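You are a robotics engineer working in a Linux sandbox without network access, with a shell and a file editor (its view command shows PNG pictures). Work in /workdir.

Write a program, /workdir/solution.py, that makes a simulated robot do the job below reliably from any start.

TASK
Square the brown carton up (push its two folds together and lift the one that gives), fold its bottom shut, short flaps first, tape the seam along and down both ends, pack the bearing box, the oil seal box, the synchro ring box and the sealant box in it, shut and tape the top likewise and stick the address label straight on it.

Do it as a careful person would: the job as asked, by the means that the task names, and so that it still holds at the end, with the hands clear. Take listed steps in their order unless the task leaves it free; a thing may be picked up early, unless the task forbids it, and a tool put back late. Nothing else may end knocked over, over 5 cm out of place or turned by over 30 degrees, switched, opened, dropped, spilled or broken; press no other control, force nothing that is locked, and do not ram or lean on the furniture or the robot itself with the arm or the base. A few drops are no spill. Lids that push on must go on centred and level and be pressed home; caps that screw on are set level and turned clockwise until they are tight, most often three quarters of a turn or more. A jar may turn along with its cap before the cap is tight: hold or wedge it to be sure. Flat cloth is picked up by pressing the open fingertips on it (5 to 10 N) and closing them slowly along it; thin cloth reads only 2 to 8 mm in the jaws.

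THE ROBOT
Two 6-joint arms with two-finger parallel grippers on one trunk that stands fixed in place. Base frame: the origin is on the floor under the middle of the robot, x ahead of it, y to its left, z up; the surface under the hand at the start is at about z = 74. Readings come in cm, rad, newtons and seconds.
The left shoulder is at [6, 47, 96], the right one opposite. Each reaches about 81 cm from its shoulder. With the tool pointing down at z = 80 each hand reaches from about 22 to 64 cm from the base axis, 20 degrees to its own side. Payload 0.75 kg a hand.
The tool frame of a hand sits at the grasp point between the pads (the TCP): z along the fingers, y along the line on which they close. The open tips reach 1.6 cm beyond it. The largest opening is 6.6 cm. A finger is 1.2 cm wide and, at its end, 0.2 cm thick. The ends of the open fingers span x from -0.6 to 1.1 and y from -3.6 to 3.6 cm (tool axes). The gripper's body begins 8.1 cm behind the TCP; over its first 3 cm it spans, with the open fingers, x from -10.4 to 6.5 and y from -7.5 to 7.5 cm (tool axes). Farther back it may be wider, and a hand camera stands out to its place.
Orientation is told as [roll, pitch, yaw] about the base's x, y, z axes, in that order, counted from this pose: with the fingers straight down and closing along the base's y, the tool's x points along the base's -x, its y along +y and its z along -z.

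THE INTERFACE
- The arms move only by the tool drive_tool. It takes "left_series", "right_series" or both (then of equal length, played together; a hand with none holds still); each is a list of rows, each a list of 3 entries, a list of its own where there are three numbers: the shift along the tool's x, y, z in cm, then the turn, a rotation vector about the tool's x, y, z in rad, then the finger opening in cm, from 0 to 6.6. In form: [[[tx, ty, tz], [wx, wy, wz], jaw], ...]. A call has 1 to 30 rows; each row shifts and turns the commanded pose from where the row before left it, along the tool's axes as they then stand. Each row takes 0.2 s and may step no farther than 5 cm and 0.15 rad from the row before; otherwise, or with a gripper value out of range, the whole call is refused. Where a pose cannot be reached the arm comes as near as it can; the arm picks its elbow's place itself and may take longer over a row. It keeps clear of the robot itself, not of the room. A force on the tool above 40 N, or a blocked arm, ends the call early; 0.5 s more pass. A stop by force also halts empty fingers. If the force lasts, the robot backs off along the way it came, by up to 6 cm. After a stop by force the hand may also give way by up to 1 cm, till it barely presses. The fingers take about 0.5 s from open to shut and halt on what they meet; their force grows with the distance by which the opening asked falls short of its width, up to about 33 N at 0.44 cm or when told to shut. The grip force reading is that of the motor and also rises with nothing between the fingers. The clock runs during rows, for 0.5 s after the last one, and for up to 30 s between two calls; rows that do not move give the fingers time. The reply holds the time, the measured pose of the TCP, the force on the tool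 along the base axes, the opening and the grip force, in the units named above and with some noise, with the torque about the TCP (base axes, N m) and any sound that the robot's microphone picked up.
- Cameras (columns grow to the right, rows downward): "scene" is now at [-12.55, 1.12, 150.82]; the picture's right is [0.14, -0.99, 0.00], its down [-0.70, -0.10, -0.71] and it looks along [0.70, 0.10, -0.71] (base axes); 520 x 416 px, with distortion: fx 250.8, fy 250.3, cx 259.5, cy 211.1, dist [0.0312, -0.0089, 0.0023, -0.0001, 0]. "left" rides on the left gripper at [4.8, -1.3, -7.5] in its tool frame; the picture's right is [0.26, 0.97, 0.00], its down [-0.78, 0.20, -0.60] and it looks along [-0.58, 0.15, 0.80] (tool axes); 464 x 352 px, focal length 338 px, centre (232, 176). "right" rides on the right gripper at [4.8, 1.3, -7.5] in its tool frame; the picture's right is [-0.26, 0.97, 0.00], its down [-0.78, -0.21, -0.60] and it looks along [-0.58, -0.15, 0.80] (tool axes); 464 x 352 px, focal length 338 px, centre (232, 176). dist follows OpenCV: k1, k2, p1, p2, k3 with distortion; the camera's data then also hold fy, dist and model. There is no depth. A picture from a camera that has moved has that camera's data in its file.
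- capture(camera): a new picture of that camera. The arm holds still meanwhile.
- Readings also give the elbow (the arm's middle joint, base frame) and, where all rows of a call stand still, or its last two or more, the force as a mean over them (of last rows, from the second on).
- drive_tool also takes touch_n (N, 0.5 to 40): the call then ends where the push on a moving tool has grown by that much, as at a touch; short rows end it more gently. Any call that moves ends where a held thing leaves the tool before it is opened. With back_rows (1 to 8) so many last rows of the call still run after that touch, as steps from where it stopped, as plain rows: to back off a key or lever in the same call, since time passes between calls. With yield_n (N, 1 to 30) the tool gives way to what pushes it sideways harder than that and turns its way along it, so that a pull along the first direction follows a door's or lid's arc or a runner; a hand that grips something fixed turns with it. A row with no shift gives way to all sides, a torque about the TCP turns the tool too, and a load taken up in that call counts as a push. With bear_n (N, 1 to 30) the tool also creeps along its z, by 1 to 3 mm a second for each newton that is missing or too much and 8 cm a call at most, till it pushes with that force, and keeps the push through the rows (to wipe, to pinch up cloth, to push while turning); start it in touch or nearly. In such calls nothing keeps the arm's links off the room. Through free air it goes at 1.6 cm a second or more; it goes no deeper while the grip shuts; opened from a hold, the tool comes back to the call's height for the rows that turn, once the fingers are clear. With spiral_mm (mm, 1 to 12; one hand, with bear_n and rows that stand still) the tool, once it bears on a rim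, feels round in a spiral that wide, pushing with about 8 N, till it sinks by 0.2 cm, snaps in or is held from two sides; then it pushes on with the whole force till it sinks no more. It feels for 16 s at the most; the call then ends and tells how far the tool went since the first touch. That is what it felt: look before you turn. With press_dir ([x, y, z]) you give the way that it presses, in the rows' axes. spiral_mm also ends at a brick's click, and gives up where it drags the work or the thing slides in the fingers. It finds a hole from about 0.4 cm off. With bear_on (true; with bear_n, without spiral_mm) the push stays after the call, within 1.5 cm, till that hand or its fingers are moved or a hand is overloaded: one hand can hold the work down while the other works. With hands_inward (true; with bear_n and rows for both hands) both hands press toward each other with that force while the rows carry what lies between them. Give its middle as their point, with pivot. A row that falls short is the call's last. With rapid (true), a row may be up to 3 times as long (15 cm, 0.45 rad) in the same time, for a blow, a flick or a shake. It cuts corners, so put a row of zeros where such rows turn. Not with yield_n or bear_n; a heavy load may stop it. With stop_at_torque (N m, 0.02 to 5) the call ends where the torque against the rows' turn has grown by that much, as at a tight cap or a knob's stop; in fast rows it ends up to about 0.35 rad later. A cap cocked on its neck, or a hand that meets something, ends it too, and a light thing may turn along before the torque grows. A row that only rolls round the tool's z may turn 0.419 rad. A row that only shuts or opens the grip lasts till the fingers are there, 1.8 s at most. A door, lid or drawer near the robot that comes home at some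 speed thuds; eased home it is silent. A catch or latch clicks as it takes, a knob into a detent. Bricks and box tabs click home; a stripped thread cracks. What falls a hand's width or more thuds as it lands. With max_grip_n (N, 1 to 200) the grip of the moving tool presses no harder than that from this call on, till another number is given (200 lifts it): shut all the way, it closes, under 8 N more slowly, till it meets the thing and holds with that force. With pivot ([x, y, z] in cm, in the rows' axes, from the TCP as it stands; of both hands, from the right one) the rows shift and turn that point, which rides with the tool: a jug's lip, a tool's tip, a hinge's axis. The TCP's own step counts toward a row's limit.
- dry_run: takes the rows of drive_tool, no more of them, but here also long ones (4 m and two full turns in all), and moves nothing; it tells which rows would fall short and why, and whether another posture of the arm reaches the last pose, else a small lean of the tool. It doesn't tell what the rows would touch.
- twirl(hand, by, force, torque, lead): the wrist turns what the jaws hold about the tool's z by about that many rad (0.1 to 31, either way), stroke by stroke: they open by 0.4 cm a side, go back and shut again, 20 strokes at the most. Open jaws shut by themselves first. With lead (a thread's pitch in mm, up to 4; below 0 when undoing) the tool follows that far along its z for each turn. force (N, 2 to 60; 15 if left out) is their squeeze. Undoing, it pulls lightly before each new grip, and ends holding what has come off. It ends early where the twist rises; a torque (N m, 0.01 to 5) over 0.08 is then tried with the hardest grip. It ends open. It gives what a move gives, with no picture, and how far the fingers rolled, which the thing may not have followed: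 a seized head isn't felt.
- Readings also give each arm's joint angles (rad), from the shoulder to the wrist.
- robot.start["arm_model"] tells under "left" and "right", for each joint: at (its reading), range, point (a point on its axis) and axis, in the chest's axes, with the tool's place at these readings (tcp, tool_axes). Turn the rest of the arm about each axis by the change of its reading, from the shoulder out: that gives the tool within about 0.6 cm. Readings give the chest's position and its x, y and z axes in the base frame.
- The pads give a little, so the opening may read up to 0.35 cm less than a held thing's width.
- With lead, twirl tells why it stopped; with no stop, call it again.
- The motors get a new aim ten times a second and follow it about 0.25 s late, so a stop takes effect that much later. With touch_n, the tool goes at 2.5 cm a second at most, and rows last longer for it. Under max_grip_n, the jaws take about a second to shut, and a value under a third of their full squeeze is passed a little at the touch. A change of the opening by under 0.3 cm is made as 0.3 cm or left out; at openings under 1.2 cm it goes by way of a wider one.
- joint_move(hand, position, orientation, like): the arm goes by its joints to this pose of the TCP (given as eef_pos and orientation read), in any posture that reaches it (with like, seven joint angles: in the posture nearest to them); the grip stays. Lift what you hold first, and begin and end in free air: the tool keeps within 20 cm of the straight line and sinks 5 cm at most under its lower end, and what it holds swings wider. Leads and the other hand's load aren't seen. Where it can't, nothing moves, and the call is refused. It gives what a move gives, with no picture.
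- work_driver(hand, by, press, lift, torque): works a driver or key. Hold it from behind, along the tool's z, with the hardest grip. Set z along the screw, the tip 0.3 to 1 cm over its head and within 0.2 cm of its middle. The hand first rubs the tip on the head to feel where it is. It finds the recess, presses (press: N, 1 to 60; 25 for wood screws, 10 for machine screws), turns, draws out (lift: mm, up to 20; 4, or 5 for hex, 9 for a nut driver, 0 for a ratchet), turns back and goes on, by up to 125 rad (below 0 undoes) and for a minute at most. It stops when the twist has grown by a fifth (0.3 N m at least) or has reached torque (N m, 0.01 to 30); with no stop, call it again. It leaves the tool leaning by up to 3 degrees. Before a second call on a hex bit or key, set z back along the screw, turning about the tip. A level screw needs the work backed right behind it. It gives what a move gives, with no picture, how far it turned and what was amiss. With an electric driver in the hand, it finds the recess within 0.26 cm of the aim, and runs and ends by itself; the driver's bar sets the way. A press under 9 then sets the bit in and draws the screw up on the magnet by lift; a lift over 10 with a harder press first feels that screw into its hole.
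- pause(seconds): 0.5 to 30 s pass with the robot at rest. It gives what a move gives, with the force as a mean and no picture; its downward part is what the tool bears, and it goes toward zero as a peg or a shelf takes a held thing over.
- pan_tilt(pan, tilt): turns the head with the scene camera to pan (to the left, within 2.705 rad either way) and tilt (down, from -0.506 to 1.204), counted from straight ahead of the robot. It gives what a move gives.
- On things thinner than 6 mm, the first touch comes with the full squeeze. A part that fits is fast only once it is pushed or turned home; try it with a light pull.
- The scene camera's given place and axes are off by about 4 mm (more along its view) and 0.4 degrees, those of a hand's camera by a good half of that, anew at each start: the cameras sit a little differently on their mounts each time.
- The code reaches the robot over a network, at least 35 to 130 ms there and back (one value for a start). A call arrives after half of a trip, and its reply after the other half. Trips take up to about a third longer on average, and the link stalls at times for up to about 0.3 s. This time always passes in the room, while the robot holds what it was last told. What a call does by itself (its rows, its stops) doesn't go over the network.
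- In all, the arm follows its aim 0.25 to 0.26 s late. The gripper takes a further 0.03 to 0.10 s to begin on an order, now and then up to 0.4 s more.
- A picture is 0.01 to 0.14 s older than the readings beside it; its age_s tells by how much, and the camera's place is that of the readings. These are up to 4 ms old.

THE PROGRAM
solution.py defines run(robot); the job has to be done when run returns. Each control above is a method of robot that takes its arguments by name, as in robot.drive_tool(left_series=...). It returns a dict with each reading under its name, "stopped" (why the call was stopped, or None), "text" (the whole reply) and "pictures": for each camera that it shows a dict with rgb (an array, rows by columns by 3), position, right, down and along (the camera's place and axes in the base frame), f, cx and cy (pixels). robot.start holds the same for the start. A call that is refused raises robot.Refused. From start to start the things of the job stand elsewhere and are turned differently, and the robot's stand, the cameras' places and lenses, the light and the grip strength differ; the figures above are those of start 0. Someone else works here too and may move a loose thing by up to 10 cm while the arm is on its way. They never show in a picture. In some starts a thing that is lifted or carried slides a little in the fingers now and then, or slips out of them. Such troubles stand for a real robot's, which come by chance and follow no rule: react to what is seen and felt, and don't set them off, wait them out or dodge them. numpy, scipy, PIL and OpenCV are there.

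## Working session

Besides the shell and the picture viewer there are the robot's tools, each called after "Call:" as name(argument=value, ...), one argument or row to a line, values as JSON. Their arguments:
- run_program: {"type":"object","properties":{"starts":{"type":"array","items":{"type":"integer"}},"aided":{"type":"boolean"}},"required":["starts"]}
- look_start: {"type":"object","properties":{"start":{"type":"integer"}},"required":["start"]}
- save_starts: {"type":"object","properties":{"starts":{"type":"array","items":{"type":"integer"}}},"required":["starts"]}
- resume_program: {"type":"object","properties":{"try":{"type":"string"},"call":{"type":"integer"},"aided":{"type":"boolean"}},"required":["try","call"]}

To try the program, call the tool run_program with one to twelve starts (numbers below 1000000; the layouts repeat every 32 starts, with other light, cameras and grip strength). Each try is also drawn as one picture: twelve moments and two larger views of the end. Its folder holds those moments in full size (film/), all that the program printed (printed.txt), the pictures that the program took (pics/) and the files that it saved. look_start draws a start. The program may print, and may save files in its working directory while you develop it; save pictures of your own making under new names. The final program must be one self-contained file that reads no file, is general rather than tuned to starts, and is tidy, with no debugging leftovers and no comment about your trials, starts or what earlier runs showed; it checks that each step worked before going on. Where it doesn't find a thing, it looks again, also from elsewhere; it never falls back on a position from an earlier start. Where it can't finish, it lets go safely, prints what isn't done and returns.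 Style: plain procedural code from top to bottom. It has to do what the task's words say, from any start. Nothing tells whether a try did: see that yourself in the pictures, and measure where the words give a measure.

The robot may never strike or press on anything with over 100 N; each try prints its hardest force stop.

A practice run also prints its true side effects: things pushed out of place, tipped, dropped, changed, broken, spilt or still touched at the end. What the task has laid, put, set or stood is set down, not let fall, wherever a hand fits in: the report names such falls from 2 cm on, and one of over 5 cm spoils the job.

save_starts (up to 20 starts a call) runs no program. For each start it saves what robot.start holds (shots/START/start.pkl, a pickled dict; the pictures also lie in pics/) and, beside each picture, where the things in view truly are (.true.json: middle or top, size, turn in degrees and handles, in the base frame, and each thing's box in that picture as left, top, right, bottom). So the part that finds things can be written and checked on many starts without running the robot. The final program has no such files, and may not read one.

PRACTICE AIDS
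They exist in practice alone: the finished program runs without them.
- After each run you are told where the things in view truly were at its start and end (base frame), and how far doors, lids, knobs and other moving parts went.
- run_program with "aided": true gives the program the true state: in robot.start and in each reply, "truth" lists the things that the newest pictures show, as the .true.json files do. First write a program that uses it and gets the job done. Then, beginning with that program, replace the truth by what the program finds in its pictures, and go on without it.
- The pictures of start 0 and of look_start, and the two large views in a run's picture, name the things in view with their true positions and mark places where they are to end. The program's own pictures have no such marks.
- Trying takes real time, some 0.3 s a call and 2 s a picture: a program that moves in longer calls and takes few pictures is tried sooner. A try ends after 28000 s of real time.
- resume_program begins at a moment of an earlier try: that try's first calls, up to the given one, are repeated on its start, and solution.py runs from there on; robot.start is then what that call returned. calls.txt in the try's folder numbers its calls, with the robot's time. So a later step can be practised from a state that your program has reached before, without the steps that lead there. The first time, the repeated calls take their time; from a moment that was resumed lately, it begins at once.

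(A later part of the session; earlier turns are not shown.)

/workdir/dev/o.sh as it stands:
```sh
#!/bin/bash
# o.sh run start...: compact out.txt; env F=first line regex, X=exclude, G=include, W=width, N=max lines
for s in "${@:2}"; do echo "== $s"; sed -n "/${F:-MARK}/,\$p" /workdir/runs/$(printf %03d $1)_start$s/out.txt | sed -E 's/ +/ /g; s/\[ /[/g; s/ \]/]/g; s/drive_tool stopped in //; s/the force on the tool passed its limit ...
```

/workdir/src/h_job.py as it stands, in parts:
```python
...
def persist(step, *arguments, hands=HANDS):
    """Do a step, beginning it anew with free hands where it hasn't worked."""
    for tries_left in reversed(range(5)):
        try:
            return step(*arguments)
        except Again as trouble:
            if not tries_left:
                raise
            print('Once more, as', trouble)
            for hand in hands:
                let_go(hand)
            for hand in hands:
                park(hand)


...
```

Call:
run_program(
  starts=[112,121,117,133,135,137,140,146,148,151,156,159],
  aided=true,
)

```text
start 112: the program ran to its end; ended at 1181 s after 889 calls; force stops 3, the hardest at 45 N; side effects: none; picture: runs/100_start112/film.png
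truly, at the start (base frame, cm): brown carton middle [40.1, -7.5, 74.2], turned -89.0 degrees; bearing box middle [33.1, 11.5, 76.0], turned -89.0 degrees; brown carton inside top [35.7, -7.6, 81.8], turned -89.0 degrees; oil seal box middle [33.8, 21.1, 75.9], turned -98.0 degrees; synchro ring box middle [47.1, 10.9, 76.4], turned -96.0 degrees; sealant box middle [47.0, 20.5, 76.3], turned -1.0 degrees; address label middle [65.6, 9.2, 81.5], turned -87.0 degrees; order board middle [41.8, 15.9, 74.4], turned -93.0 degrees; brown carton front bottom flap middle [31.3, -7.7, 74.2], turned to 0.0 degrees (shut 90.0, open 0.0); brown carton left bottom flap middle [31.6, -4.2, 74.8], turned to 0.0 degrees (shut 90.0, open 0.0); brown carton left wall middle [40.1, -4.0, 74.8], turned to 2.0 degrees (shut 90.0, open 0.0); brown carton back bottom flap middle [31.6, -22.7, 75.1], turned to 0.0 degrees (shut 90.0, open 0.0); brown carton back wall middle [40.5, -22.5, 75.1], turned to 178.0 degrees (shut 90.0, open 0.0); brown carton left top flap middle [48.6, -3.8, 74.8], turned to 0.0 degrees (shut 90.0, open 0.0); brown carton front top flap middle [49.0, -7.3, 74.2], turned to 0.0 degrees (shut 90.0, open 0.0); brown carton back top flap middle [49.4, -22.3, 75.1], turned to 0.0 degrees (shut 90.0, open 0.0)
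truly, at the end (base frame, cm): sealant box middle [38.9, -14.1, 78.2], turned 14.0 degrees; red tape gun middle [43.8, -46.3, 76.9], turned -6.0 degrees
truly, parts that move: brown carton front bottom flap turns from 90 (shut) to 0 (open) degrees: 0 at the start, -16.5 to 90.3 on the way, 90 at the end; brown carton left bottom flap turns from 90 (shut) to 0 (open) degrees: 0 at the start, -0.4 to 120.5 on the way, 89.7 at the end; brown carton left wall turns from 90 (shut) to 0 (open) degrees: 2 at the start, 2 to 135 on the way, 89.8 at the end; brown carton back bottom flap turns from 90 (shut) to 0 (open) degrees: 0 at the start, -7.8 to 90.4 on the way, 90 at the end; brown carton back wall turns from 90 (shut) to 0 (open) degrees: 178 at the start, 45 to 178 on the way, 90.2 at the end; brown carton left top flap turns from 90 (shut) to 0 (open) degrees: 0 at the start, 0 to 121.4 on the way, 89.9 at the end; brown carton front top flap turns from 90 (shut) to 0 (open) degrees: 0 at the start, -58 to 90.3 on the way, 90.2 at the end; brown carton back top flap turns from 90 (shut) to 0 (open) degrees: 0 at the start, -37.3 to 90.4 on the way, 89.9 at the end
The job is done.

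start 121: the program ran to its end; ended at 1466 s after 1177 calls; force stops 1, the hardest at 46 N; side effects: none; picture: runs/100_start121/film.png
truly, at the start (base frame, cm): bearing box middle [33.8, 11.7, 76.0], turned -85.0 degrees; brown carton inside top [37.4, -7.9, 81.8], turned -102.0 degrees; oil seal box middle [34.0, 21.3, 75.9], turned -94.0 degrees; synchro ring box middle [47.8, 11.8, 76.4], turned -92.0 degrees; sealant box middle [47.2, 21.4, 76.3], turned 3.0 degrees; address label middle [62.7, 12.9, 81.5], turned -97.0 degrees; order board middle [42.3, 16.6, 74.4], turned -89.0 degrees; brown carton back bottom flap middle [29.9, -21.6, 75.1], turned to 0.0 degrees (shut 90.0, open 0.0); brown carton front bottom flap middle [33.0, -7.0, 74.2], turned to 0.0 degrees (shut 90.0, open 0.0); brown carton back wall middle [38.6, -23.5, 75.1], turned to 178.0 degrees (shut 90.0, open 0.0); brown carton left bottom flap middle [34.1, -3.6, 74.8], turned to 0.0 degrees (shut 90.0, open 0.0); brown carton left wall middle [42.5, -5.4, 74.8], turned to 2.0 degrees (shut 90.0, open 0.0); label feeder middle [65.3, 12.6, 77.7], turned -97.0 degrees; brown carton back top flap middle [47.3, -25.3, 75.1], turned to 0.0 degrees (shut 90.0, open 0.0); brown carton front top flap middle [50.4, -10.6, 74.2], turned to 0.0 degrees (shut 90.0, open 0.0); brown carton left top flap middle [50.8, -7.1, 74.8], turned to 0.0 degrees (shut 90.0, open 0.0)
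truly, at the end (base frame, cm): sealant box middle [38.1, -10.3, 78.2], turned 13.0 degrees; red tape gun middle [46.7, -41.7, 76.9], turned 16.0 degrees
truly, parts that move: brown carton back bottom flap turns from 90 (shut) to 0 (open) degrees: 0 at the start, -5.9 to 90.4 on the way, 90 at the end; brown carton front bottom flap turns from 90 (shut) to 0 (open) degrees: 0 at the start, -6.9 to 90.2 on the way, 90 at the end; brown carton back wall turns from 90 (shut) to 0 (open) degrees: 178 at the start, 45 to 178 on the way, 90.1 at the end; brown carton left bottom flap turns from 90 (shut) to 0 (open) degrees: 0 at the start, 0 to 116.5 on the way, 89.7 at the end; brown carton left wall turns from 90 (shut) to 0 (open) degrees: 2 at the start, 2 to 135.1 on the way, 89.9 at the end; brown carton back top flap turns from 90 (shut) to 0 (open) degrees: 0 at the start, -36.3 to 90.3 on the way, 90.1 at the end; brown carton front top flap turns from 90 (shut) to 0 (open) degrees: 0 at the start, -59.2 to 90.3 on the way, 90.2 at the end; brown carton left top flap turns from 90 (shut) to 0 (open) degrees: 0 at the start, 0 to 121.6 on the way, 89.9 at the end
The job is done.

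start 117: the program ran to its end; ended at 2025 s after 1602 calls; force stops 6, the hardest at 48 N; side effects: none; picture: runs/100_start117/film.png
truly, at the start (base frame, cm): bearing box middle [52.0, 25.4, 76.0], turned 98.0 degrees; brown carton inside top [40.8, -10.8, 81.8], turned -107.0 degrees; oil seal box middle [52.3, 15.8, 75.9], turned 89.0 degrees; synchro ring box middle [38.0, 24.4, 76.4], turned 91.0 degrees; sealant box middle [39.1, 14.9, 76.3], turned -174.0 degrees; address label middle [62.8, 10.7, 81.5], turned -95.0 degrees; brown carton back bottom flap middle [32.0, -23.7, 75.1], turned to 0.0 degrees (shut 90.0, open 0.0); brown carton front bottom flap middle [36.5, -9.4, 74.2], turned to 0.0 degrees (shut 90.0, open 0.0); brown carton left bottom flap middle [38.0, -6.2, 74.8], turned to 0.0 degrees (shut 90.0, open 0.0); order board middle [43.8, 20.0, 74.4], turned 94.0 degrees; brown carton back wall middle [40.5, -26.4, 75.1], turned to 178.0 degrees (shut 90.0, open 0.0); brown carton left wall middle [46.1, -8.7, 74.8], turned to 2.0 degrees (shut 90.0, open 0.0); brown carton back top flap middle [49.0, -29.1, 75.1], turned to 0.0 degrees (shut 90.0, open 0.0); brown carton front top flap middle [53.5, -14.8, 74.2], turned to 0.0 degrees (shut 90.0, open 0.0); brown carton left top flap middle [54.2, -11.3, 74.8], turned to 0.0 degrees (shut 90.0, open 0.0); label feeder middle [65.4, 10.5, 77.7], turned -95.0 degrees
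truly, at the end (base frame, cm): sealant box middle [38.3, -9.8, 78.2], turned -174.0 degrees; address label middle [39.8, -10.9, 84.5], turned -91.0 degrees; brown carton back top flap middle [41.0, -14.3, 84.3], turned to 90.1 degrees (shut 90.0, open 0.0); brown carton front top flap middle [40.8, -6.6, 84.3], turned to 90.2 degrees (shut 90.0, open 0.0); brown carton back wall middle [41.0, -18.1, 79.2], turned to 90.3 degrees (shut 90.0, open 0.0); order board middle [43.8, 20.0, 74.4], turned 94.0 degrees; label feeder middle [65.5, 10.5, 77.7], turned -95.0 degrees; carton leaflet middle [77.9, -26.0, 87.3], turned -103.0 degrees
truly, parts that move: brown carton back bottom flap turns from 90 (shut) to 0 (open) degrees: 0 at the start, -4.5 to 90.3 on the way, 89.5 at the end; brown carton front bottom flap turns from 90 (shut) to 0 (open) degrees: 0 at the start, -8.7 to 89.5 on the way, 89.5 at the end; brown carton left bottom flap turns from 90 (shut) to 0 (open) degrees: 0 at the start, 0 to 97.1 on the way, 89.6 at the end; brown carton back wall turns from 90 (shut) to 0 (open) degrees: 178 at the start, 45 to 178 on the way, 90.3 at the end; brown carton left wall turns from 90 (shut) to 0 (open) degrees: 2 at the start, 2 to 135 on the way, 89.7 at the end; brown carton back top flap turns from 90 (shut) to 0 (open) degrees: 0 at the start, -35 to 90.4 on the way, 90.1 at the end; brown carton front top flap turns from 90 (shut) to 0 (open) degrees: 0 at the start, -59.9 to 90.3 on the way, 90.2 at the end; brown carton left top flap turns from 90 (shut) to 0 (open) degrees: 0 at the start, -1.1 to 112.1 on the way, 89.9 at the end
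FAILED WALL TIME

start 133: the program ran to its end; ended at 1301 s after 1027 calls; force stops 4, the hardest at 48 N; side effects: none; picture: runs/100_start133/film.png
truly, at the start (base frame, cm): brown carton middle [39.8, -12.4, 74.2], turned -105.0 degrees; bearing box middle [43.5, 31.0, 76.0], turned 156.0 degrees; brown carton inside top [35.5, -11.2, 81.8], turned -105.0 degrees; oil seal box middle [51.8, 26.1, 75.9], turned 147.0 degrees; synchro ring box middle [36.9, 18.6, 76.4], turned 149.0 degrees; sealant box middle [45.5, 14.5, 76.3], turned -116.0 degrees; address label middle [64.3, 7.8, 81.5], turned -85.0 degrees; brown carton left bottom flap middle [32.5, -6.8, 74.8], turned to 0.0 degrees (shut 90.0, open 0.0); brown carton front bottom flap middle [31.2, -10.1, 74.2], turned to 0.0 degrees (shut 90.0, open 0.0); order board middle [43.7, 21.2, 74.4], turned 152.0 degrees; brown carton left wall middle [40.7, -9.0, 74.8], turned to 2.0 degrees (shut 90.0, open 0.0); brown carton back bottom flap middle [27.4, -24.6, 75.1], turned to 0.0 degrees (shut 90.0, open 0.0); brown carton back wall middle [36.0, -26.9, 75.1], turned to 178.0 degrees (shut 90.0, open 0.0); brown carton left top flap middle [48.9, -11.2, 74.8], turned to 0.0 degrees (shut 90.0, open 0.0); brown carton front top flap middle [48.4, -14.7, 74.2], turned to 0.0 degrees (shut 90.0, open 0.0); brown carton back top flap middle [44.5, -29.2, 75.1], turned to 0.0 degrees (shut 90.0, open 0.0)
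truly, at the end (base frame, cm): sealant box middle [38.4, -10.0, 78.2], turned -174.0 degrees; red tape gun middle [44.9, -49.0, 76.9], turned -13.0 degrees
truly, parts that move: brown carton left bottom flap turns from 90 (shut) to 0 (open) degrees: 0 at the start, 0 to 113.1 on the way, 89.7 at the end; brown carton front bottom flap turns from 90 (shut) to 0 (open) degrees: 0 at the start, -11.9 to 90.2 on the way, 90 at the end; brown carton left wall turns from 90 (shut) to 0 (open) degrees: 2 at the start, 2 to 135 on the way, 89.6 at the end; brown carton back bottom flap turns from 90 (shut) to 0 (open) degrees: 0 at the start, -5.7 to 90.4 on the way, 90 at the end; brown carton back wall turns from 90 (shut) to 0 (open) degrees: 178 at the start, 45 to 178 on the way, 90.4 at the end; brown carton left top flap turns from 90 (shut) to 0 (open) degrees: 0 at the start, 0 to 121.7 on the way, 90 at the end; brown carton front top flap turns from 90 (shut) to 0 (open) degrees: 0 at the start, -57.5 to 90.3 on the way, 90.3 at the end; brown carton back top flap turns from 90 (shut) to 0 (open) degrees: 0 at the start, -35.7 to 90.3 on the way, 90 at the end
The job is done.

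start 135: the program ran to its end; ended at 1311 s after 979 calls; force stops 4, the hardest at 42 N; side effects: none; picture: runs/100_start135/film.png
truly, at the start (base frame, cm): bearing box middle [35.9, 32.1, 76.0], turned 179.0 degrees; brown carton inside top [28.8, -5.5, 81.8], turned -91.0 degrees; oil seal box middle [45.4, 30.9, 75.9], turned 170.0 degrees; synchro ring box middle [34.6, 18.2, 76.4], turned 172.0 degrees; sealant box middle [44.2, 17.8, 76.3], turned -93.0 degrees; address label middle [58.7, 9.5, 81.5], turned -94.0 degrees; brown carton left wall middle [33.3, -2.1, 74.8], turned to 2.0 degrees (shut 90.0, open 0.0); brown carton left top flap middle [41.8, -2.2, 74.8], turned to 0.0 degrees (shut 90.0, open 0.0); order board middle [39.9, 23.2, 74.4], turned 175.0 degrees; brown carton front top flap middle [42.1, -5.7, 74.2], turned to 0.0 degrees (shut 90.0, open 0.0); brown carton left bottom flap middle [24.8, -2.0, 74.8], turned to 0.0 degrees (shut 90.0, open 0.0); brown carton front bottom flap middle [24.4, -5.5, 74.2], turned to 0.0 degrees (shut 90.0, open 0.0); brown carton back wall middle [33.1, -20.6, 75.1], turned to 178.0 degrees (shut 90.0, open 0.0); brown carton back top flap middle [41.9, -20.7, 75.1], turned to 0.0 degrees (shut 90.0, open 0.0); brown carton back bottom flap middle [24.2, -20.4, 75.1], turned to 0.0 degrees (shut 90.0, open 0.0); label feeder middle [61.3, 9.3, 77.7], turned -94.0 degrees
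truly, at the end (base frame, cm): sealant box middle [38.9, -10.7, 78.2], turned -174.0 degrees; red tape gun middle [40.7, -45.2, 76.9], turned 26.0 degrees; order board middle [39.9, 23.6, 74.4], turned 176.0 degrees
truly, parts that move: brown carton left wall turns from 90 (shut) to 0 (open) degrees: 2 at the start, 2 to 135 on the way, 89.7 at the end; brown carton left top flap turns from 90 (shut) to 0 (open) degrees: 0 at the start, -1.2 to 120.1 on the way, 89.9 at the end; brown carton front top flap turns from 90 (shut) to 0 (open) degrees: 0 at the start, -60 to 90.3 on the way, 90.2 at the end; brown carton left bottom flap turns from 90 (shut) to 0 (open) degrees: 0 at the start, -0.2 to 102.8 on the way, 89.7 at the end; brown carton front bottom flap turns from 90 (shut) to 0 (open) degrees: 0 at the start, -14.4 to 90.1 on the way, 90 at the end; brown carton back wall turns from 90 (shut) to 0 (open) degrees: 178 at the start, 45 to 178 on the way, 90.3 at the end; brown carton back top flap turns from 90 (shut) to 0 (open) degrees: 0 at the start, -34.5 to 90.4 on the way, 90.2 at the end; brown carton back bottom flap turns from 90 (shut) to 0 (open) degrees: 0 at the start, -11 to 90.3 on the way, 90 at the end
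The job is done.

start 137: the program ran to its end; ended at 1702 s after 1325 calls; force stops 8, the hardest at 52 N; side effects: none; picture: runs/100_start137/film.png
truly, at the start (base frame, cm): brown carton middle [42.5, -27.5, 74.2], turned -90.0 degrees; bearing box middle [33.2, 12.7, 76.0], turned -178.0 degrees; brown carton inside top [38.0, -27.5, 81.8], turned -90.0 degrees; oil seal box middle [42.8, 12.0, 75.9], turned 173.0 degrees; synchro ring box middle [32.6, -1.3, 76.4], turned 175.0 degrees; sealant box middle [42.2, -1.2, 76.3], turned -90.0 degrees; address label middle [63.4, -7.0, 81.5], turned -90.0 degrees; order board middle [37.6, 4.0, 74.4], turned 178.0 degrees; brown carton back wall middle [42.5, -42.5, 75.1], turned to 178.0 degrees (shut 90.0, open 0.0); brown carton back top flap middle [51.4, -42.5, 75.1], turned to 0.0 degrees (shut 90.0, open 0.0); brown carton front top flap middle [51.4, -27.5, 74.2], turned to 0.0 degrees (shut 90.0, open 0.0); brown carton back bottom flap middle [33.6, -42.5, 75.1], turned to 0.0 degrees (shut 90.0, open 0.0); brown carton left wall middle [42.5, -24.0, 74.8], turned to 2.0 degrees (shut 90.0, open 0.0); brown carton left top flap middle [51.0, -24.0, 74.8], turned to 0.0 degrees (shut 90.0, open 0.0); brown carton front bottom flap middle [33.6, -27.5, 74.2], turned to 0.0 degrees (shut 90.0, open 0.0); brown carton left bottom flap middle [34.0, -24.0, 74.8], turned to 0.0 degrees (shut 90.0, open 0.0)
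truly, at the end (base frame, cm): sealant box middle [34.6, -18.0, 81.3], turned -162.0 degrees; red tape gun middle [45.6, -65.0, 76.9], turned 9.0 degrees
truly, parts that move: brown carton back wall turns from 90 (shut) to 0 (open) degrees: 178 at the start, 45 to 178 on the way, 90.2 at the end; brown carton back top flap turns from 90 (shut) to 0 (open) degrees: 0 at the start, -37 to 90.3 on the way, 89.6 at the end; brown carton front top flap turns from 90 (shut) to 0 (open) degrees: 0 at the start, -57.8 to 90.3 on the way, 90.1 at the end; brown carton back bottom flap turns from 90 (shut) to 0 (open) degrees: 0 at the start, -8.8 to 90.4 on the way, 90 at the end; brown carton left wall turns from 90 (shut) to 0 (open) degrees: 2 at the start, 2 to 135.1 on the way, 89.8 at the end; brown carton left top flap turns from 90 (shut) to 0 (open) degrees: 0 at the start, 0 to 99.7 on the way, 89.8 at the end; brown carton front bottom flap turns from 90 (shut) to 0 (open) degrees: 0 at the start, -10.7 to 90.3 on the way, 90 at the end; brown carton left bottom flap turns from 90 (shut) to 0 (open) degrees: 0 at the start, -1.4 to 113.1 on the way, 89.7 at the end
The job is done.

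start 140: the program ran to its end; ended at 1441 s after 1041 calls; force stops 2, the hardest at 40 N; side effects: none; picture: runs/100_start140/film.png
truly, at the start (base frame, cm): brown carton middle [47.7, -15.0, 74.2], turned -98.0 degrees; bearing box middle [32.1, 9.9, 76.0], turned -84.0 degrees; brown carton inside top [43.3, -14.4, 81.8], turned -98.0 degrees; oil seal box middle [32.1, 19.5, 75.9], turned -93.0 degrees; synchro ring box middle [46.1, 10.3, 76.4], turned -91.0 degrees; sealant box middle [45.3, 19.8, 76.3], turned 4.0 degrees; address label middle [61.7, 11.2, 81.5], turned -91.0 degrees; brown carton left bottom flap middle [39.8, -10.3, 74.8], turned to 0.0 degrees (shut 90.0, open 0.0); brown carton front bottom flap middle [38.9, -13.7, 74.2], turned to 0.0 degrees (shut 90.0, open 0.0); brown carton left wall middle [48.2, -11.5, 74.8], turned to 2.0 degrees (shut 90.0, open 0.0); brown carton back bottom flap middle [36.8, -28.6, 75.1], turned to 0.0 degrees (shut 90.0, open 0.0); brown carton back wall middle [45.6, -29.8, 75.1], turned to 178.0 degrees (shut 90.0, open 0.0); brown carton left top flap middle [56.6, -12.7, 74.8], turned to 0.0 degrees (shut 90.0, open 0.0); brown carton front top flap middle [56.5, -16.2, 74.2], turned to 0.0 degrees (shut 90.0, open 0.0); brown carton back top flap middle [54.3, -31.1, 75.1], turned to 0.0 degrees (shut 90.0, open 0.0); order board middle [40.5, 14.9, 74.4], turned -88.0 degrees
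truly, at the end (base frame, cm): sealant box middle [37.4, -10.0, 78.7], turned 13.0 degrees; address label middle [40.4, -10.7, 84.5], turned -90.0 degrees; red tape gun middle [45.2, -50.1, 76.9], turned -8.0 degrees
truly, parts that move: brown carton left bottom flap turns from 90 (shut) to 0 (open) degrees: 0 at the start, -0.1 to 102.3 on the way, 89.7 at the end; brown carton front bottom flap turns from 90 (shut) to 0 (open) degrees: 0 at the start, -8.1 to 90.3 on the way, 90 at the end; brown carton left wall turns from 90 (shut) to 0 (open) degrees: 2 at the start, 2 to 135.1 on the way, 89.9 at the end; brown carton back bottom flap turns from 90 (shut) to 0 (open) degrees: 0 at the start, -3.9 to 90.4 on the way, 90 at the end; brown carton back wall turns from 90 (shut) to 0 (open) degrees: 178 at the start, 45 to 178 on the way, 90.1 at the end; brown carton left top flap turns from 90 (shut) to 0 (open) degrees: 0 at the start, -6.1 to 119.6 on the way, 89.9 at the end; brown carton front top flap turns from 90 (shut) to 0 (open) degrees: 0 at the start, -56 to 90.3 on the way, 90.2 at the end; brown carton back top flap turns from 90 (shut) to 0 (open) degrees: 0 at the start, -37.6 to 90.4 on the way, 90.2 at the end
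The job is done.

start 146: the program ran to its end; ended at 1307 s after 995 calls; force stops 3, the hardest at 41 N; side effects: none; picture: runs/100_start146/film.png
truly, at the start (base frame, cm): brown carton middle [39.8, -19.4, 74.2], turned -94.0 degrees; bearing box middle [39.7, 21.9, 76.0], turned 163.0 degrees; brown carton inside top [35.4, -19.1, 81.8], turned -94.0 degrees; oil seal box middle [48.6, 18.1, 75.9], turned 154.0 degrees; synchro ring box middle [34.6, 8.9, 76.4], turned 156.0 degrees; sealant box middle [43.7, 5.8, 76.3], turned -109.0 degrees; address label middle [63.4, 5.3, 81.5], turned -109.0 degrees; brown carton left bottom flap middle [31.6, -15.3, 74.8], turned to 0.0 degrees (shut 90.0, open 0.0); brown carton front bottom flap middle [31.0, -18.8, 74.2], turned to 0.0 degrees (shut 90.0, open 0.0); brown carton left wall middle [40.1, -15.9, 74.8], turned to 2.0 degrees (shut 90.0, open 0.0); order board middle [41.1, 12.2, 74.4], turned 159.0 degrees; brown carton back bottom flap middle [29.9, -33.8, 75.1], turned to 0.0 degrees (shut 90.0, open 0.0); brown carton left top flap middle [48.6, -16.5, 74.8], turned to 0.0 degrees (shut 90.0, open 0.0); brown carton back wall middle [38.8, -34.4, 75.1], turned to 178.0 degrees (shut 90.0, open 0.0); brown carton front top flap middle [48.7, -20.0, 74.2], turned to 0.0 degrees (shut 90.0, open 0.0); brown carton back top flap middle [47.7, -35.0, 75.1], turned to 0.0 degrees (shut 90.0, open 0.0)
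truly, at the end (base frame, cm): sealant box middle [36.9, -13.6, 78.2], turned -162.0 degrees; red tape gun middle [42.4, -54.2, 76.9], turned -5.0 degrees
truly, parts that move: brown carton left bottom flap turns from 90 (shut) to 0 (open) degrees: 0 at the start, -1 to 118 on the way, 89.7 at the end; brown carton front bottom flap turns from 90 (shut) to 0 (open) degrees: 0 at the start, -19 to 90.3 on the way, 90 at the end; brown carton left wall turns from 90 (shut) to 0 (open) degrees: 2 at the start, 2 to 135.1 on the way, 89.7 at the end; brown carton back bottom flap turns from 90 (shut) to 0 (open) degrees: 0 at the start, -7.5 to 90.3 on the way, 90 at the end; brown carton left top flap turns from 90 (shut) to 0 (open) degrees: 0 at the start, 0 to 119.9 on the way, 90 at the end; brown carton back wall turns from 90 (shut) to 0 (open) degrees: 178 at the start, 45 to 178 on the way, 90.3 at the end; brown carton front top flap turns from 90 (shut) to 0 (open) degrees: 0 at the start, -62.9 to 90.4 on the way, 90.3 at the end; brown carton back top flap turns from 90 (shut) to 0 (open) degrees: 0 at the start, -37.1 to 90.3 on the way, 89.9 at the end
The job is done.

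start 148: the program ran to its end; ended at 1351 s after 1037 calls; force stops 3, the hardest at 45 N; side effects: none; picture: runs/100_start148/film.png
truly, at the start (base frame, cm): brown carton middle [41.9, -12.1, 74.2], turned -113.0 degrees; bearing box middle [32.1, 12.0, 76.0], turned -87.0 degrees; brown carton inside top [37.8, -10.4, 81.8], turned -113.0 degrees; oil seal box middle [32.6, 21.6, 75.9], turned -96.0 degrees; synchro ring box middle [46.1, 11.7, 76.4], turned -94.0 degrees; sealant box middle [45.8, 21.3, 76.3], turned 1.0 degrees; address label middle [61.2, 11.9, 81.5], turned -83.0 degrees; brown carton back wall middle [36.1, -25.9, 75.1], turned to 178.0 degrees (shut 90.0, open 0.0); brown carton back bottom flap middle [28.0, -22.5, 75.1], turned to 0.0 degrees (shut 90.0, open 0.0); brown carton left wall middle [43.3, -8.8, 74.8], turned to 2.0 degrees (shut 90.0, open 0.0); brown carton back top flap middle [44.3, -29.3, 75.1], turned to 0.0 degrees (shut 90.0, open 0.0); brown carton front bottom flap middle [33.7, -8.6, 74.2], turned to 0.0 degrees (shut 90.0, open 0.0); order board middle [40.7, 16.7, 74.4], turned -91.0 degrees; brown carton left bottom flap middle [35.5, -5.6, 74.8], turned to 0.0 degrees (shut 90.0, open 0.0); brown carton front top flap middle [50.1, -15.5, 74.2], turned to 0.0 degrees (shut 90.0, open 0.0); brown carton left top flap middle [51.1, -12.1, 74.8], turned to 0.0 degrees (shut 90.0, open 0.0)
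truly, at the end (base frame, cm): sealant box middle [37.5, -10.5, 78.2], turned 6.0 degrees; address label middle [39.0, -10.4, 84.5], turned -83.0 degrees; red tape gun middle [44.4, -46.7, 76.9], turned -2.0 degrees
truly, parts that move: brown carton back wall turns from 90 (shut) to 0 (open) degrees: 178 at the start, 45 to 178 on the way, 90.3 at the end; brown carton back bottom flap turns from 90 (shut) to 0 (open) degrees: 0 at the start, -3.2 to 90.4 on the way, 90 at the end; brown carton left wall turns from 90 (shut) to 0 (open) degrees: 2 at the start, 2 to 135.1 on the way, 89.7 at the end; brown carton back top flap turns from 90 (shut) to 0 (open) degrees: 0 at the start, -35.8 to 90.4 on the way, 90 at the end; brown carton front bottom flap turns from 90 (shut) to 0 (open) degrees: 0 at the start, -10.5 to 90.3 on the way, 90 at the end; brown carton left bottom flap turns from 90 (shut) to 0 (open) degrees: 0 at the start, 0 to 99.3 on the way, 89.7 at the end; brown carton front top flap turns from 90 (shut) to 0 (open) degrees: 0 at the start, -53.6 to 90.3 on the way, 90.2 at the end; brown carton left top flap turns from 90 (shut) to 0 (open) degrees: 0 at the start, 0 to 105.4 on the way, 89.9 at the end
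The job is done.

start 151: the program ran to its end; ended at 1169 s after 899 calls; force stops 3, the hardest at 40 N; side effects: none; picture: runs/100_start151/film.png
truly, at the start (base frame, cm): brown carton middle [40.3, -29.3, 74.2], turned -104.0 degrees; bearing box middle [47.6, 11.2, 76.0], turned 118.0 degrees; brown carton inside top [35.9, -28.2, 81.8], turned -104.0 degrees; oil seal box middle [51.3, 2.3, 75.9], turned 109.0 degrees; synchro ring box middle [34.8, 5.5, 76.4], turned 111.0 degrees; sealant box middle [39.2, -3.0, 76.3], turned -154.0 degrees; address label middle [64.8, -10.2, 81.5], turned -86.0 degrees; brown carton back wall middle [36.7, -43.9, 75.1], turned to 178.0 degrees (shut 90.0, open 0.0); brown carton back top flap middle [45.4, -46.0, 75.1], turned to 0.0 degrees (shut 90.0, open 0.0); brown carton front top flap middle [48.9, -31.4, 74.2], turned to 0.0 degrees (shut 90.0, open 0.0); brown carton left wall middle [41.1, -25.9, 74.8], turned to 2.0 degrees (shut 90.0, open 0.0); brown carton left top flap middle [49.4, -27.9, 74.8], turned to 0.0 degrees (shut 90.0, open 0.0); order board middle [41.8, 3.4, 74.4], turned 114.0 degrees; brown carton back bottom flap middle [28.1, -41.8, 75.1], turned to 0.0 degrees (shut 90.0, open 0.0); brown carton front bottom flap middle [31.7, -27.2, 74.2], turned to 0.0 degrees (shut 90.0, open 0.0); brown carton left bottom flap middle [32.9, -23.9, 74.8], turned to 0.0 degrees (shut 90.0, open 0.0)
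truly, at the end (base frame, cm): oil seal box middle [37.1, -18.0, 75.3], turned 98.0 degrees; synchro ring box middle [43.8, -17.1, 76.2], turned 8.0 degrees; sealant box middle [34.5, -18.3, 78.2], turned -172.0 degrees; red tape gun middle [45.3, -68.5, 76.9], turned -4.0 degrees
truly, parts that move: brown carton back wall turns from 90 (shut) to 0 (open) degrees: 178 at the start, 45 to 178 on the way, 90 at the end; brown carton back top flap turns from 90 (shut) to 0 (open) degrees: 0 at the start, -37.8 to 90.3 on the way, 90 at the end; brown carton front top flap turns from 90 (shut) to 0 (open) degrees: 0 at the start, -57.8 to 90.3 on the way, 90.1 at the end; brown carton left wall turns from 90 (shut) to 0 (open) degrees: 2 at the start, 2 to 135.1 on the way, 90 at the end; brown carton left top flap turns from 90 (shut) to 0 (open) degrees: 0 at the start, 0 to 117.4 on the way, 89.8 at the end; brown carton back bottom flap turns from 90 (shut) to 0 (open) degrees: 0 at the start, -7 to 90.4 on the way, 90 at the end; brown carton front bottom flap turns from 90 (shut) to 0 (open) degrees: 0 at the start, -8.7 to 90.3 on the way, 90 at the end; brown carton left bottom flap turns from 90 (shut) to 0 (open) degrees: 0 at the start, -1.9 to 109.7 on the way, 89.7 at the end
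The job is done.

start 156: the program ran to its end; ended at 1206 s after 875 calls; force stops 2, the hardest at 40 N; side effects: none; picture: runs/100_start156/film.png
truly, at the start (base frame, cm): bearing box middle [44.3, 13.8, 76.0], turned 134.0 degrees; brown carton inside top [36.7, -31.6, 81.8], turned -65.0 degrees; oil seal box middle [50.2, 6.3, 75.9], turned 125.0 degrees; synchro ring box middle [33.6, 4.8, 76.4], turned 127.0 degrees; sealant box middle [40.2, -2.3, 76.3], turned -138.0 degrees; address label middle [65.1, -12.2, 81.5], turned -84.0 degrees; blue-ringed gear middle [54.0, 49.5, 76.2], turned -2.0 degrees; needle bearing middle [54.0, 41.0, 76.2], turned -13.0 degrees; brown carton back wall middle [47.1, -43.3, 75.1], turned to 178.0 degrees (shut 90.0, open 0.0); right gear board middle [62.5, 49.5, 74.8], turned -90.0 degrees; brown carton back bottom flap middle [39.1, -47.1, 75.1], turned to 0.0 degrees (shut 90.0, open 0.0); brown carton back top flap middle [55.2, -39.5, 75.1], turned to 0.0 degrees (shut 90.0, open 0.0); brown carton front bottom flap middle [32.7, -33.5, 74.2], turned to 0.0 degrees (shut 90.0, open 0.0); brown carton left wall middle [39.2, -26.5, 74.8], turned to 2.0 degrees (shut 90.0, open 0.0); brown carton left bottom flap middle [31.5, -30.2, 74.8], turned to 0.0 degrees (shut 90.0, open 0.0); mainshaft bearing middle [62.5, 41.0, 75.6], turned -90.0 degrees
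truly, at the end (base frame, cm): oil seal box middle [37.6, -18.0, 75.5], turned 94.0 degrees; synchro ring box middle [44.7, -17.4, 76.2], turned 94.0 degrees; sealant box middle [35.3, -18.3, 78.2], turned -176.0 degrees; red tape gun middle [43.9, -63.0, 76.9], turned 1.0 degrees
truly, parts that move: brown carton back wall turns from 90 (shut) to 0 (open) degrees: 178 at the start, 45 to 178 on the way, 91.1 at the end; brown carton back bottom flap turns from 90 (shut) to 0 (open) degrees: 0 at the start, -8.1 to 90.3 on the way, 90 at the end; brown carton back top flap turns from 90 (shut) to 0 (open) degrees: 0 at the start, -37 to 90.3 on the way, 89.9 at the end; brown carton front bottom flap turns from 90 (shut) to 0 (open) degrees: 0 at the start, -8.7 to 90.3 on the way, 90 at the end; brown carton left wall turns from 90 (shut) to 0 (open) degrees: 2 at the start, 2 to 135.1 on the way, 88.9 at the end; brown carton left bottom flap turns from 90 (shut) to 0 (open) degrees: 0 at the start, -2.7 to 110.8 on the way, 89.7 at the end; brown carton front top flap turns from 90 (shut) to 0 (open) degrees: 0 at the start, -66.1 to 90 on the way, 90 at the end; brown carton left top flap turns from 90 (shut) to 0 (open) degrees: 0 at the start, 0 to 116.7 on the way, 89.7 at the end
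The job is done.

start 159: the program ran to its end; ended at 1287 s after 957 calls; force stops 3, the hardest at 40 N; side effects: none; picture: runs/100_start159/film.png
truly, at the start (base frame, cm): brown carton middle [46.7, -7.8, 74.2], turned -101.0 degrees; bearing box middle [50.4, 22.8, 76.0], turned 87.0 degrees; brown carton inside top [42.4, -6.9, 81.8], turned -101.0 degrees; oil seal box middle [48.9, 13.3, 75.9], turned 78.0 degrees; synchro ring box middle [36.6, 24.6, 76.4], turned 80.0 degrees; sealant box middle [35.8, 15.0, 76.3], turned 175.0 degrees; address label middle [60.9, 16.6, 81.5], turned -89.0 degrees; order board middle [41.4, 19.1, 74.4], turned 83.0 degrees; brown carton left bottom flap middle [39.1, -2.7, 74.8], turned to 0.0 degrees (shut 90.0, open 0.0); brown carton front bottom flap middle [38.0, -6.0, 74.2], turned to 0.0 degrees (shut 90.0, open 0.0); brown carton back bottom flap middle [35.1, -20.7, 75.1], turned to 0.0 degrees (shut 90.0, open 0.0); brown carton left wall middle [47.4, -4.3, 74.8], turned to 2.0 degrees (shut 90.0, open 0.0); brown carton back wall middle [43.8, -22.5, 75.1], turned to 178.0 degrees (shut 90.0, open 0.0); label feeder middle [63.4, 16.7, 77.7], turned -89.0 degrees; brown carton left top flap middle [55.7, -5.9, 74.8], turned to 0.0 degrees (shut 90.0, open 0.0); brown carton front top flap middle [55.4, -9.5, 74.2], turned to 0.0 degrees (shut 90.0, open 0.0)
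truly, at the end (base frame, cm): sealant box middle [38.7, -10.0, 78.2], turned 179.0 degrees; red tape gun middle [44.8, -42.5, 76.9], turned 14.0 degrees
truly, parts that move: brown carton left bottom flap turns from 90 (shut) to 0 (open) degrees: 0 at the start, 0 to 100.6 on the way, 89.7 at the end; brown carton front bottom flap turns from 90 (shut) to 0 (open) degrees: 0 at the start, -13.3 to 90 on the way, 90 at the end; brown carton back bottom flap turns from 90 (shut) to 0 (open) degrees: 0 at the start, -3.5 to 90.4 on the way, 90 at the end; brown carton left wall turns from 90 (shut) to 0 (open) degrees: 2 at the start, 2 to 135.1 on the way, 89.9 at the end; brown carton back wall turns from 90 (shut) to 0 (open) degrees: 178 at the start, 45 to 178 on the way, 90.1 at the end; brown carton left top flap turns from 90 (shut) to 0 (open) degrees: 0 at the start, -0.6 to 122.1 on the way, 89.9 at the end; brown carton front top flap turns from 90 (shut) to 0 (open) degrees: 0 at the start, -58 to 90.3 on the way, 90.2 at the end; brown carton back top flap turns from 90 (shut) to 0 (open) degrees: 0 at the start, -35.5 to 90.4 on the way, 90.1 at the end
The job is done.
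```

```bash
cd /workdir; G="Once more|OUT OF|thud|landed|^label \[|lip in|far tail|tape seam|Stopped|CRASH|done|WALL|not stuck" W=80 dev/o.sh 100 112 121 117 133 135 137 140 146 148 151 156 159 | sed -E 's/ nom .*true/ true/; s/ tz.*//' | tr '\n' ';' | sed 's/==/\n==/g; s/Once more, as/AGAIN/g; s/tape seam 1.00 near 1.00;far tail 1.00/TAPE-OK/g'
```

```text
== 112;tape seam 1.00 near 1.00;far tail 0.71;TAPE-OK;label [-0.68 -0.11 0] -3.3 ([40.9, -13.2, 84.5], -87.0, 1) c [41.7 -13.2 79.2] y;The job is done.;
== 121;#267 not stuck 0.2 true [-12.1 1.5 -2];#279 not stuck -1.2 true [-12 0.3 -2.1];#291 not stuck 1.6 true [-12.1 3.3 -2.2];#303 not stuck 0.2 true [-12.1 2 -2.2];#315 not stuck -2.4 true [-12.2 -0.9 -2.3];#327 not stuck 2.8 true [-12.1 4.6 -2];tape seam 1.00 near 0.00;AGAIN the tape does not reach down the near end;tape seam 1.00 near 0.71;AGAIN the tape does not reach down the near end;AGAIN the tape gun has slid in the fingers;#559 not stuck 0.2 true [-12 2.1 -3.4];TAPE-OK;AGAIN the sealant box is not as it seemed from afar;#1081 not stuck 0.2 true [-12.1 1.1 -2];TAPE-OK;label [-0.88 -0.06 0] -0.7 ([40.0, -9.7, 84.6], -82.0, 2) c [40.9 -9.7 79.2] yaw;The job is done.;
== 117;#301 not stuck 0.2 true [-12.6 2.8 -1.7];#310 not stuck -1.2 true [-12.7 1.1 -1.8];#319 not stuck 1.6 true [-12.6 3.9 -1.9];#328 not stuck 0.2 true [-12.6 2.5 -1.7];#337 not stuck -2.4 true [-12.7 -0.1 -1.8];#346 not stuck 2.8 true [-12.6 4.9 -1.8];tape seam 0.78 near 0.00;AGAIN the tape does not cover the seam;#446 not stuck 0.2 true [-12.5 2.7 -1.7];#455 not stuck -1.2 true [-12.6 1.6 -2];#464 not stuck 1.6 true [-12.5 4.3 -1.7];#473 not stuck 0.2 true [-12.5 2.7 -1.7];#482 not stuck -2.4 true [-12.6 0.1 -2.3];#491 not stuck 2.8 true [-12.6 5.4 -2.1];tape seam 0.85 near 0.00;AGAIN the tape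 does not cover the seam;TAPE-OK;landed on the box [0.33 -0.14 -1.8];landed on the box [0.31 -0.43 -1.61];landed on the box [0.49 -0.08 -3.23];AGAIN the fingers do not get round the oil seal box;#1136 not stuck 0.2 true [-12.5 3.1 -1.7];tape seam 1.00 near 1.00;far tail 0.00;AGAIN the tape does not reach down the far end;#1250 not stuck 0.2 true [-12.5 3.1 -2.4];tape seam 1.00 near 1.00;far tail 0.00;AGAIN the tape does not reach down the far end;#1361 not stuck 0.2 true [-12.5 2.9 -2.2];#1370 not stuck -1.2 true [-12.5 1.5 -2.4];#1379 not stuck 1.6 true [-12.6 4.3 -2];#1388 not stuck 0.2 true [-12.6 2.7 -2.6];#1397 not stuck -2.4 true [-12.5 0.2 -2.3];#1406 not stuck 2.8 true [-12.5 5.1 -2.2];tape seam 1.00 near 1.00;far tail 0.00;AGAIN the tape does not reach down the far end;#1511 not stuck 0.2 true [-12.4 2.4 -2.1];tape seam 1.00 near 1.00;far tail 0.57;FAILED WALL TIME;
== 133;#291 not stuck 0.2 true [-13.1 5.1 -2.3];#301 not stuck -1.2 true [-13.1 3.8 -1.9];#311 not stuck 1.6 true [-13.1 6.7 -1.9];#321 not stuck 0.2 true [-13.1 5 -1.9];#331 not stuck -2.4 true [-13.1 2.5 -2.1];#341 not stuck 2.8 true [-13.1 7.6 -1.7];tape seam 1.00 near 0.00;AGAIN the tape does not reach down the near end;TAPE-OK;TAPE-OK;label [-1.39 0.51 0] 0.2 ([39.3, -9.4, 84.5], -88.0, 1) c [40.7 -9.8 79.2] yaw 2;The job is done.;
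== 135;TAPE-OK;#787 not stuck 0.2 true [-12.3 2 -3.3];tape seam 0.96 near 1.00;far tail 0.29;AGAIN the tape does not reach down the far end;TAPE-OK;label [-0.8 0.04 0] -1.7 ([41.1, -10.7, 84.5], -85.0, 0) c [41.8 -10.9 79.2] yaw;The job is done.;
== 137;tape seam 1.00 near 0.71;AGAIN the tape does not reach down the near end;TAPE-OK;AGAIN the oil seal box is not well in the hand;AGAIN the synchro ring box is not well in the hand;AGAIN the short flaps do not stay under the long one;#1062 not stuck 0.2 true [-13 4.5 -2.1];#1074 not stuck -1.2 true [-12.8 3.2 -2.1];#1086 not stuck 1.6 true [-12.8 6.5 -1.9];#1098 not stuck 0.2 true [-12.8 4.8 -1.8];#1110 not stuck -2.4 true [-13 2.4 -2.1];#1121 not stuck 2.8 true [-13 7.5 -1.9];#1132 OUT OF REACH ["right row 7 (row 7: the arm would meet the robot's body; sh;tape seam 1.00 near 0.00;AGAIN the tape does not reach down the near end;#1228 not stuck 0.2 true [-12.7 2.6 -2.6];TAPE-OK;lip in the fingers 0.49;label [-0.54 -0.3 0] 0.0 ([37.1, -18.0, 84.6], -80.0, 1) c [37.7 -17.7 79.2] yaw;The job is done.;
== 140;tape seam 0.85 near 0.71;AGAIN the tape does not cover the seam;TAPE-OK;AGAIN the oil seal box is not well in the hand;tape seam 0.26 near 0.86;AGAIN the tape does not cover the seam;TAPE-OK;label [-0.47 -0.27 0] -1.4 ([40.4, -10.7, 84.5], -90.0, 0) c [40.9 -10.3 79.2] y;The job is done.;
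== 146;tape seam 1.00 near 1.00;far tail 0.43;AGAIN the tape does not reach down the far end;#388 not stuck 0.2 true [-12.5 2.2 -2.7];TAPE-OK;TAPE-OK;label [-1.58 0.49 0] -0.2 ([38.2, -12.4, 84.5], -82.0, 1) c [39.8 -12.9 79.2] ya;The job is done.;
== 148;tape seam 0.52 near 0.71;AGAIN the tape does not cover the seam;TAPE-OK;TAPE-OK;label [-0.92 -0.02 0] 3.3 ([39.0, -10.4, 84.5], -83.0, 1) c [40 -10.5 79.2] yaw ;The job is done.;
== 151;TAPE-OK;AGAIN the synchro ring box is not well in the hand;#808 OUT OF REACH ['right row 1 (row 1: joint 3, 4 at its end (1 is at the shoul;TAPE-OK;label [-2.21 -0.01 0] 3.1 ([35.1, -17.9, 84.5], -78.0, 0) c [37.4 -17.9 79.2] ya;The job is done.;
== 156;TAPE-OK;#783 not stuck 0.2 true [-12.1 0.1 -2.3];#797 OUT OF REACH ["right row 9 (row 9: the arm would meet the robot's body; sho;TAPE-OK;label [-2.95 0.51 0] -1.0 ([35.3, -17.2, 84.5], -86.0, 0) c [38.3 -17.8 79.2] ya;The job is done.;
== 159;TAPE-OK;AGAIN the bearing box is not as it seemed from afar;AGAIN the synchro ring box is not well in the hand;AGAIN the far short flap does not go in;#673 OUT OF REACH ['left row 6 (row 6: the arm would meet the other arm; short b;TAPE-OK;lip in the fingers 0.49;label [-0.61 0.08 0] -2.4 ([41.1, -10.8, 84.5], -88.0, 0) c [41.6 -11 79.2] yaw ;The job is done.;
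```

```bash
cd /workdir; F="^MARK 8" W=150 N=75 X="close miss|^relay" dev/o.sh 100 137
```

```text
== 137
MARK 8 packing the bearing box call 488 t 650 cpu 56
bearing box [33.22 15.83 77.1] (5.2, 5.2, 2.2) right ease -0.35
pick bearing box left top [33.22 15.83 77.1] close (array([0 , 0.41, -0.17]), -2.0) true ([33.1, 15.8, 76.0], -178.0, 0)
pick bearing box left top [33.23 16.24 77.1] close (array([-0.16, -0.22, -0.22]), -0.0) true ([33.1, 15.8, 76.0], -178.0, 0)
gap 5.15 ([33.0, 15.9, 76.0], -178.0, 0)
down ([32.2, -9.7, 75.3], -45.0, 4)
bearing box [32.31 -9.73 76.2] (5.2, 5.2, 2.2) right ease 0.02
pick bearing box right top [32.31 -9.73 76.2] close (array([-0.79, -0.39, -0.19]), -6.0) true ([32.2, -9.8, 75.1], -45.0, 0)
pick bearing box right top [31.52 -10.12 76.2] close (array([-0.05, -0.23, -0.14]), -0.0) true ([32.2, -9.8, 75.1], -45.0, 0)
gap 5.14 ([32.0, -10.1, 75.1], -44.0, 0)
#532 SAW [38.8 -26] yaw 8 0.42 | c [38.9 -26.1 79.3] yaw 7 th 90 bB90 fB90 fT-27 rB90
#536 SAW [38.8 -26.1] yaw 8 0.47 | c [38.9 -26.1 79.3] yaw 7 th 90 bB90 bT-16 fB90 fT-27
down ([32.1, -27.2, 76.4], -165.0, 2)
in carton bearing box 7.0 ([32.1, -27.1, 75.8], -165.0, 0)
MARK 9 packing the oil seal box call 544 t 716 cpu 60
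oil seal box [42.99 16.72 76.9] (5.5, 5.5, 2.0) right ease -0.35
pick oil seal box left top [42.99 16.72 76.9] close (array([-0.25, -1.1 , -0.12]), -6.0) true ([42.7, 15.2, 75.9], 173.0, 0)
pick oil seal box left top [42.74 15.61 76.9] close (array([-0.03, -0.27, -0.09]), 0.0) true ([42.7, 15.2, 75.9], 173.0, 0)
gap 5.3 ([42.6, 15.0, 75.9], 173.0, 0)
down ([32.2, -9.8, 75.2], -45.0, 5)
oil seal box [32.38 -9.74 76] (5.5, 5.5, 2.0) right ease -0.01
pick oil seal box right top [32.38 -9.74 76] close (array([-0.75, -0.35, -0.05]), -7.0) true ([32.2, -9.9, 75.0], -45.0, 0)
pick oil seal box right top [31.64 -10.09 76] close (array([-0.05, -0.23, -0.11]), -0.0) true ([32.2, -9.9, 75.0], -45.0, 0)
gap 1.84 ([32.0, -10.4, 76.7], -45.0, 90)
Once more, as the oil seal box is not well in the hand
oil seal box [32.27 -10.23 79.5] (5.5, 2.0, 5.5) right ease -0.05
pick oil seal box left top [32.27 -10.23 79.5] close (array([-0.09, -0.77, -0.24]), -1.0) true ([32.1, -10.2, 76.7], -44.0, 90)
pick oil seal box left top [32.18 -11.01 79.5] close (array([-0.04, 0.02, 0.02]), -0.0) true ([32.1, -10.2, 76.7], -44.0, 90)
gap 1.86 ([32.1, -10.4, 76.8], -45.0, 91)
down ([31.9, -9.0, 76.8], -44.0, 90)
oil seal box [32.12 -8.97 79.5] (5.5, 2.0, 5.5) right ease 0.08
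pick oil seal box right top [32.12 -8.97 79.5] close (array([-0.84, -0.14, -0.18]), -5.0) true ([31.9, -9.0, 76.7], -44.0, 90)
pick oil seal box right top [31.28 -9.11 79.5] close (array([-0.06, -0.3 , -0.12]), -1.0) true ([31.9, -9.0, 76.7], -44.0, 90)
gap 1.85 ([31.5, -9.3, 76.8], -46.0, 89)
#631 SAW [38.8 -26.1] yaw 8 0.43 | c [39 -26.2 79.3] yaw 8 th 90 bB90 bT-16 fB90 fT-24 rB90
#634 SAW [38.8 -26.2] yaw 7 0.45 | c [39 -26.2 79.3] yaw 8 th 90 bB90 bT-16 fB90 fT-24 rB90
down ([35.9, -26.5, 79.8], -167.0, 89)
in carton oil seal box 14.75 ([40.4, -25.2, 77.3], -174.0, 89)
MARK 10 packing the synchro ring box call 642 t 826 cpu 67
synchro ring box [32.68 1.85 77.9] (5.6, 5.6, 3.0) right ease 0.10
pick synchro ring box right top [32.68 1.85 77.9] close (array([-0.53, 0.04, -0.3]), -5.0) true ([32.6, 1.8, 76.4], 175.0, 0)
pick synchro ring box right top [32.15 1.89 77.9] close (array([-0.1 , -0.04, -0.2]), -0.0) true ([32.6, 1.8, 76.4], 175.0, 0)
gap 2.95 ([31.8, 1.7, 77.8], 175.0, 86)
Once more, as the synchro ring box is not well in the hand
synchro ring box [31.8 1.66 80.5] (5.6, 3.0, 5.6) right ease 0.25
pick synchro ring box right top [31.8 1.66 80.5] close (array([-0 , -0.46, -0.21]), -5.0) true ([31.8, 1.7, 77.7], -97.0, 90)
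pick synchro ring box right top [31.8 1.21 80.5] close (array([0.29, -0.1 , -0.21]), 0.0) true ([31.8, 1.7, 77.7], -97.0, 90)
gap 2.95 ([31.8, 1.7, 77.7], -15.0, 90)
#680 SAW [38.8 -26.1] yaw 8 0.42 | c [38.9 -26.2 79.3] yaw 8 th 90 bB90 fB90 fT-24 rB90
#684 SAW [38.9 -26.2] yaw 8 0.42 | c [39 -26.2 79.3] yaw 8 th 90 bB90 bT-16 fB90 fT-24 rB90
#687 STOP row 3 (right hand):  40 N 
down ([45.0, -25.1, 79.2], 15.0, 89)
in carton synchro ring box 20.5 ([44.0, -25.2, 77.5], 168.0, 90)
MARK 11 packing the sealant box call 692 t 884 cpu 70
sealant box [42.68 1.93 77.7] (11.5, 3.4, 2.8) right ease -0.03
pick sealant box left top [42.68 1.93 77.7] close (array([-0.71, -0.06, -0.08]), -1.0) true ([41.9, 2.0, 76.3], -90.0, 0)
pick sealant box left top [41.96 1.87 77.7] close (array([-0.07, -0.25, -0.15]), -0.0) true ([41.9, 2.0, 76.3], -90.0, 0)
gap 3.31 ([42.2, 2.0, 76.3], -89.0, 0)
REFUSED joint_move it found no way there; nothing moved
REFUSED joint_move it found no way there; nothing moved
down ([32.0, -9.5, 76.0], -45.0, 6)
sealant box [32.7 -9.45 76.8] (11.5, 3.4, 2.8) right ease 0.05
pick sealant box right top [32.7 -9.45 76.8] close (array([-1.36, -0.47, 0.72]), -4.0) true ([31.9, -9.6, 75.9], -45.0, 6)
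pick sealant box right top [31.34 -9.91 76.8] close (array([-0.16, -0.25, 0.68]), -1.0) true ([31.9, -9.6, 75.9], -45.0, 6)
gap 3.31 ([31.6, -9.9, 75.9], -46.0, 5)
#740 SAW [38.6 -26] yaw 9 0.38 | c [38.9 -26.2 79.3] yaw 8 th 90 bB90 bT-16 fB90 fT-24 rB90
#744 SAW [38.9 -26.2] yaw 8 0.36 | c [38.9 -26.2 79.3] yaw 8 th 90 bB90 bT-16 fB90 fT-21 rB90
down ([35.8, -26.5, 81.1], -166.0, 6)
in carton sealant box 20.5 ([35.8, -26.6, 81.3], -166.0, 5)
MARK 12 shutting and taping its top call 750 t 952 cpu 74
#752 SAW [38.9 -26.1] yaw 8 0.44 walls 90 right -18 far 0 left -21 near 0 | c [38.9 -26.2 79.2] yaw 8 th 90 bB90 bT-16 fT-21 lB90
#755 SAW [38.9 -26.1] yaw 8 0.43 | c [38.9 -26.2 79.2] yaw 8 th 90 bB90 bT-16 fT-21 lB90 rB90
#758 pinch r tip [39.9 -34.4 87] miss [-0.2 0.1 -0.1] [0 0 -1] trim [0.2 0.2 0.1] F [1 0 3] gap 0.25 q [0.2 0.2 2 0.4 1 -0.2]
#768 straighten c [39.1 -16.1 79.4] yaw 8 up -0/89 th 90 bB90 bT9 fT10 lB90 rB90 l [36.5 -10 90.1] r [39.6 -23.4 87.2]
#774 SAW [39 -16] yaw 8 0.38 walls 90 right 0 far 0 left -2 near 3 | c [39.1 -16.1 79.3] yaw 8 th 90 bT2
```

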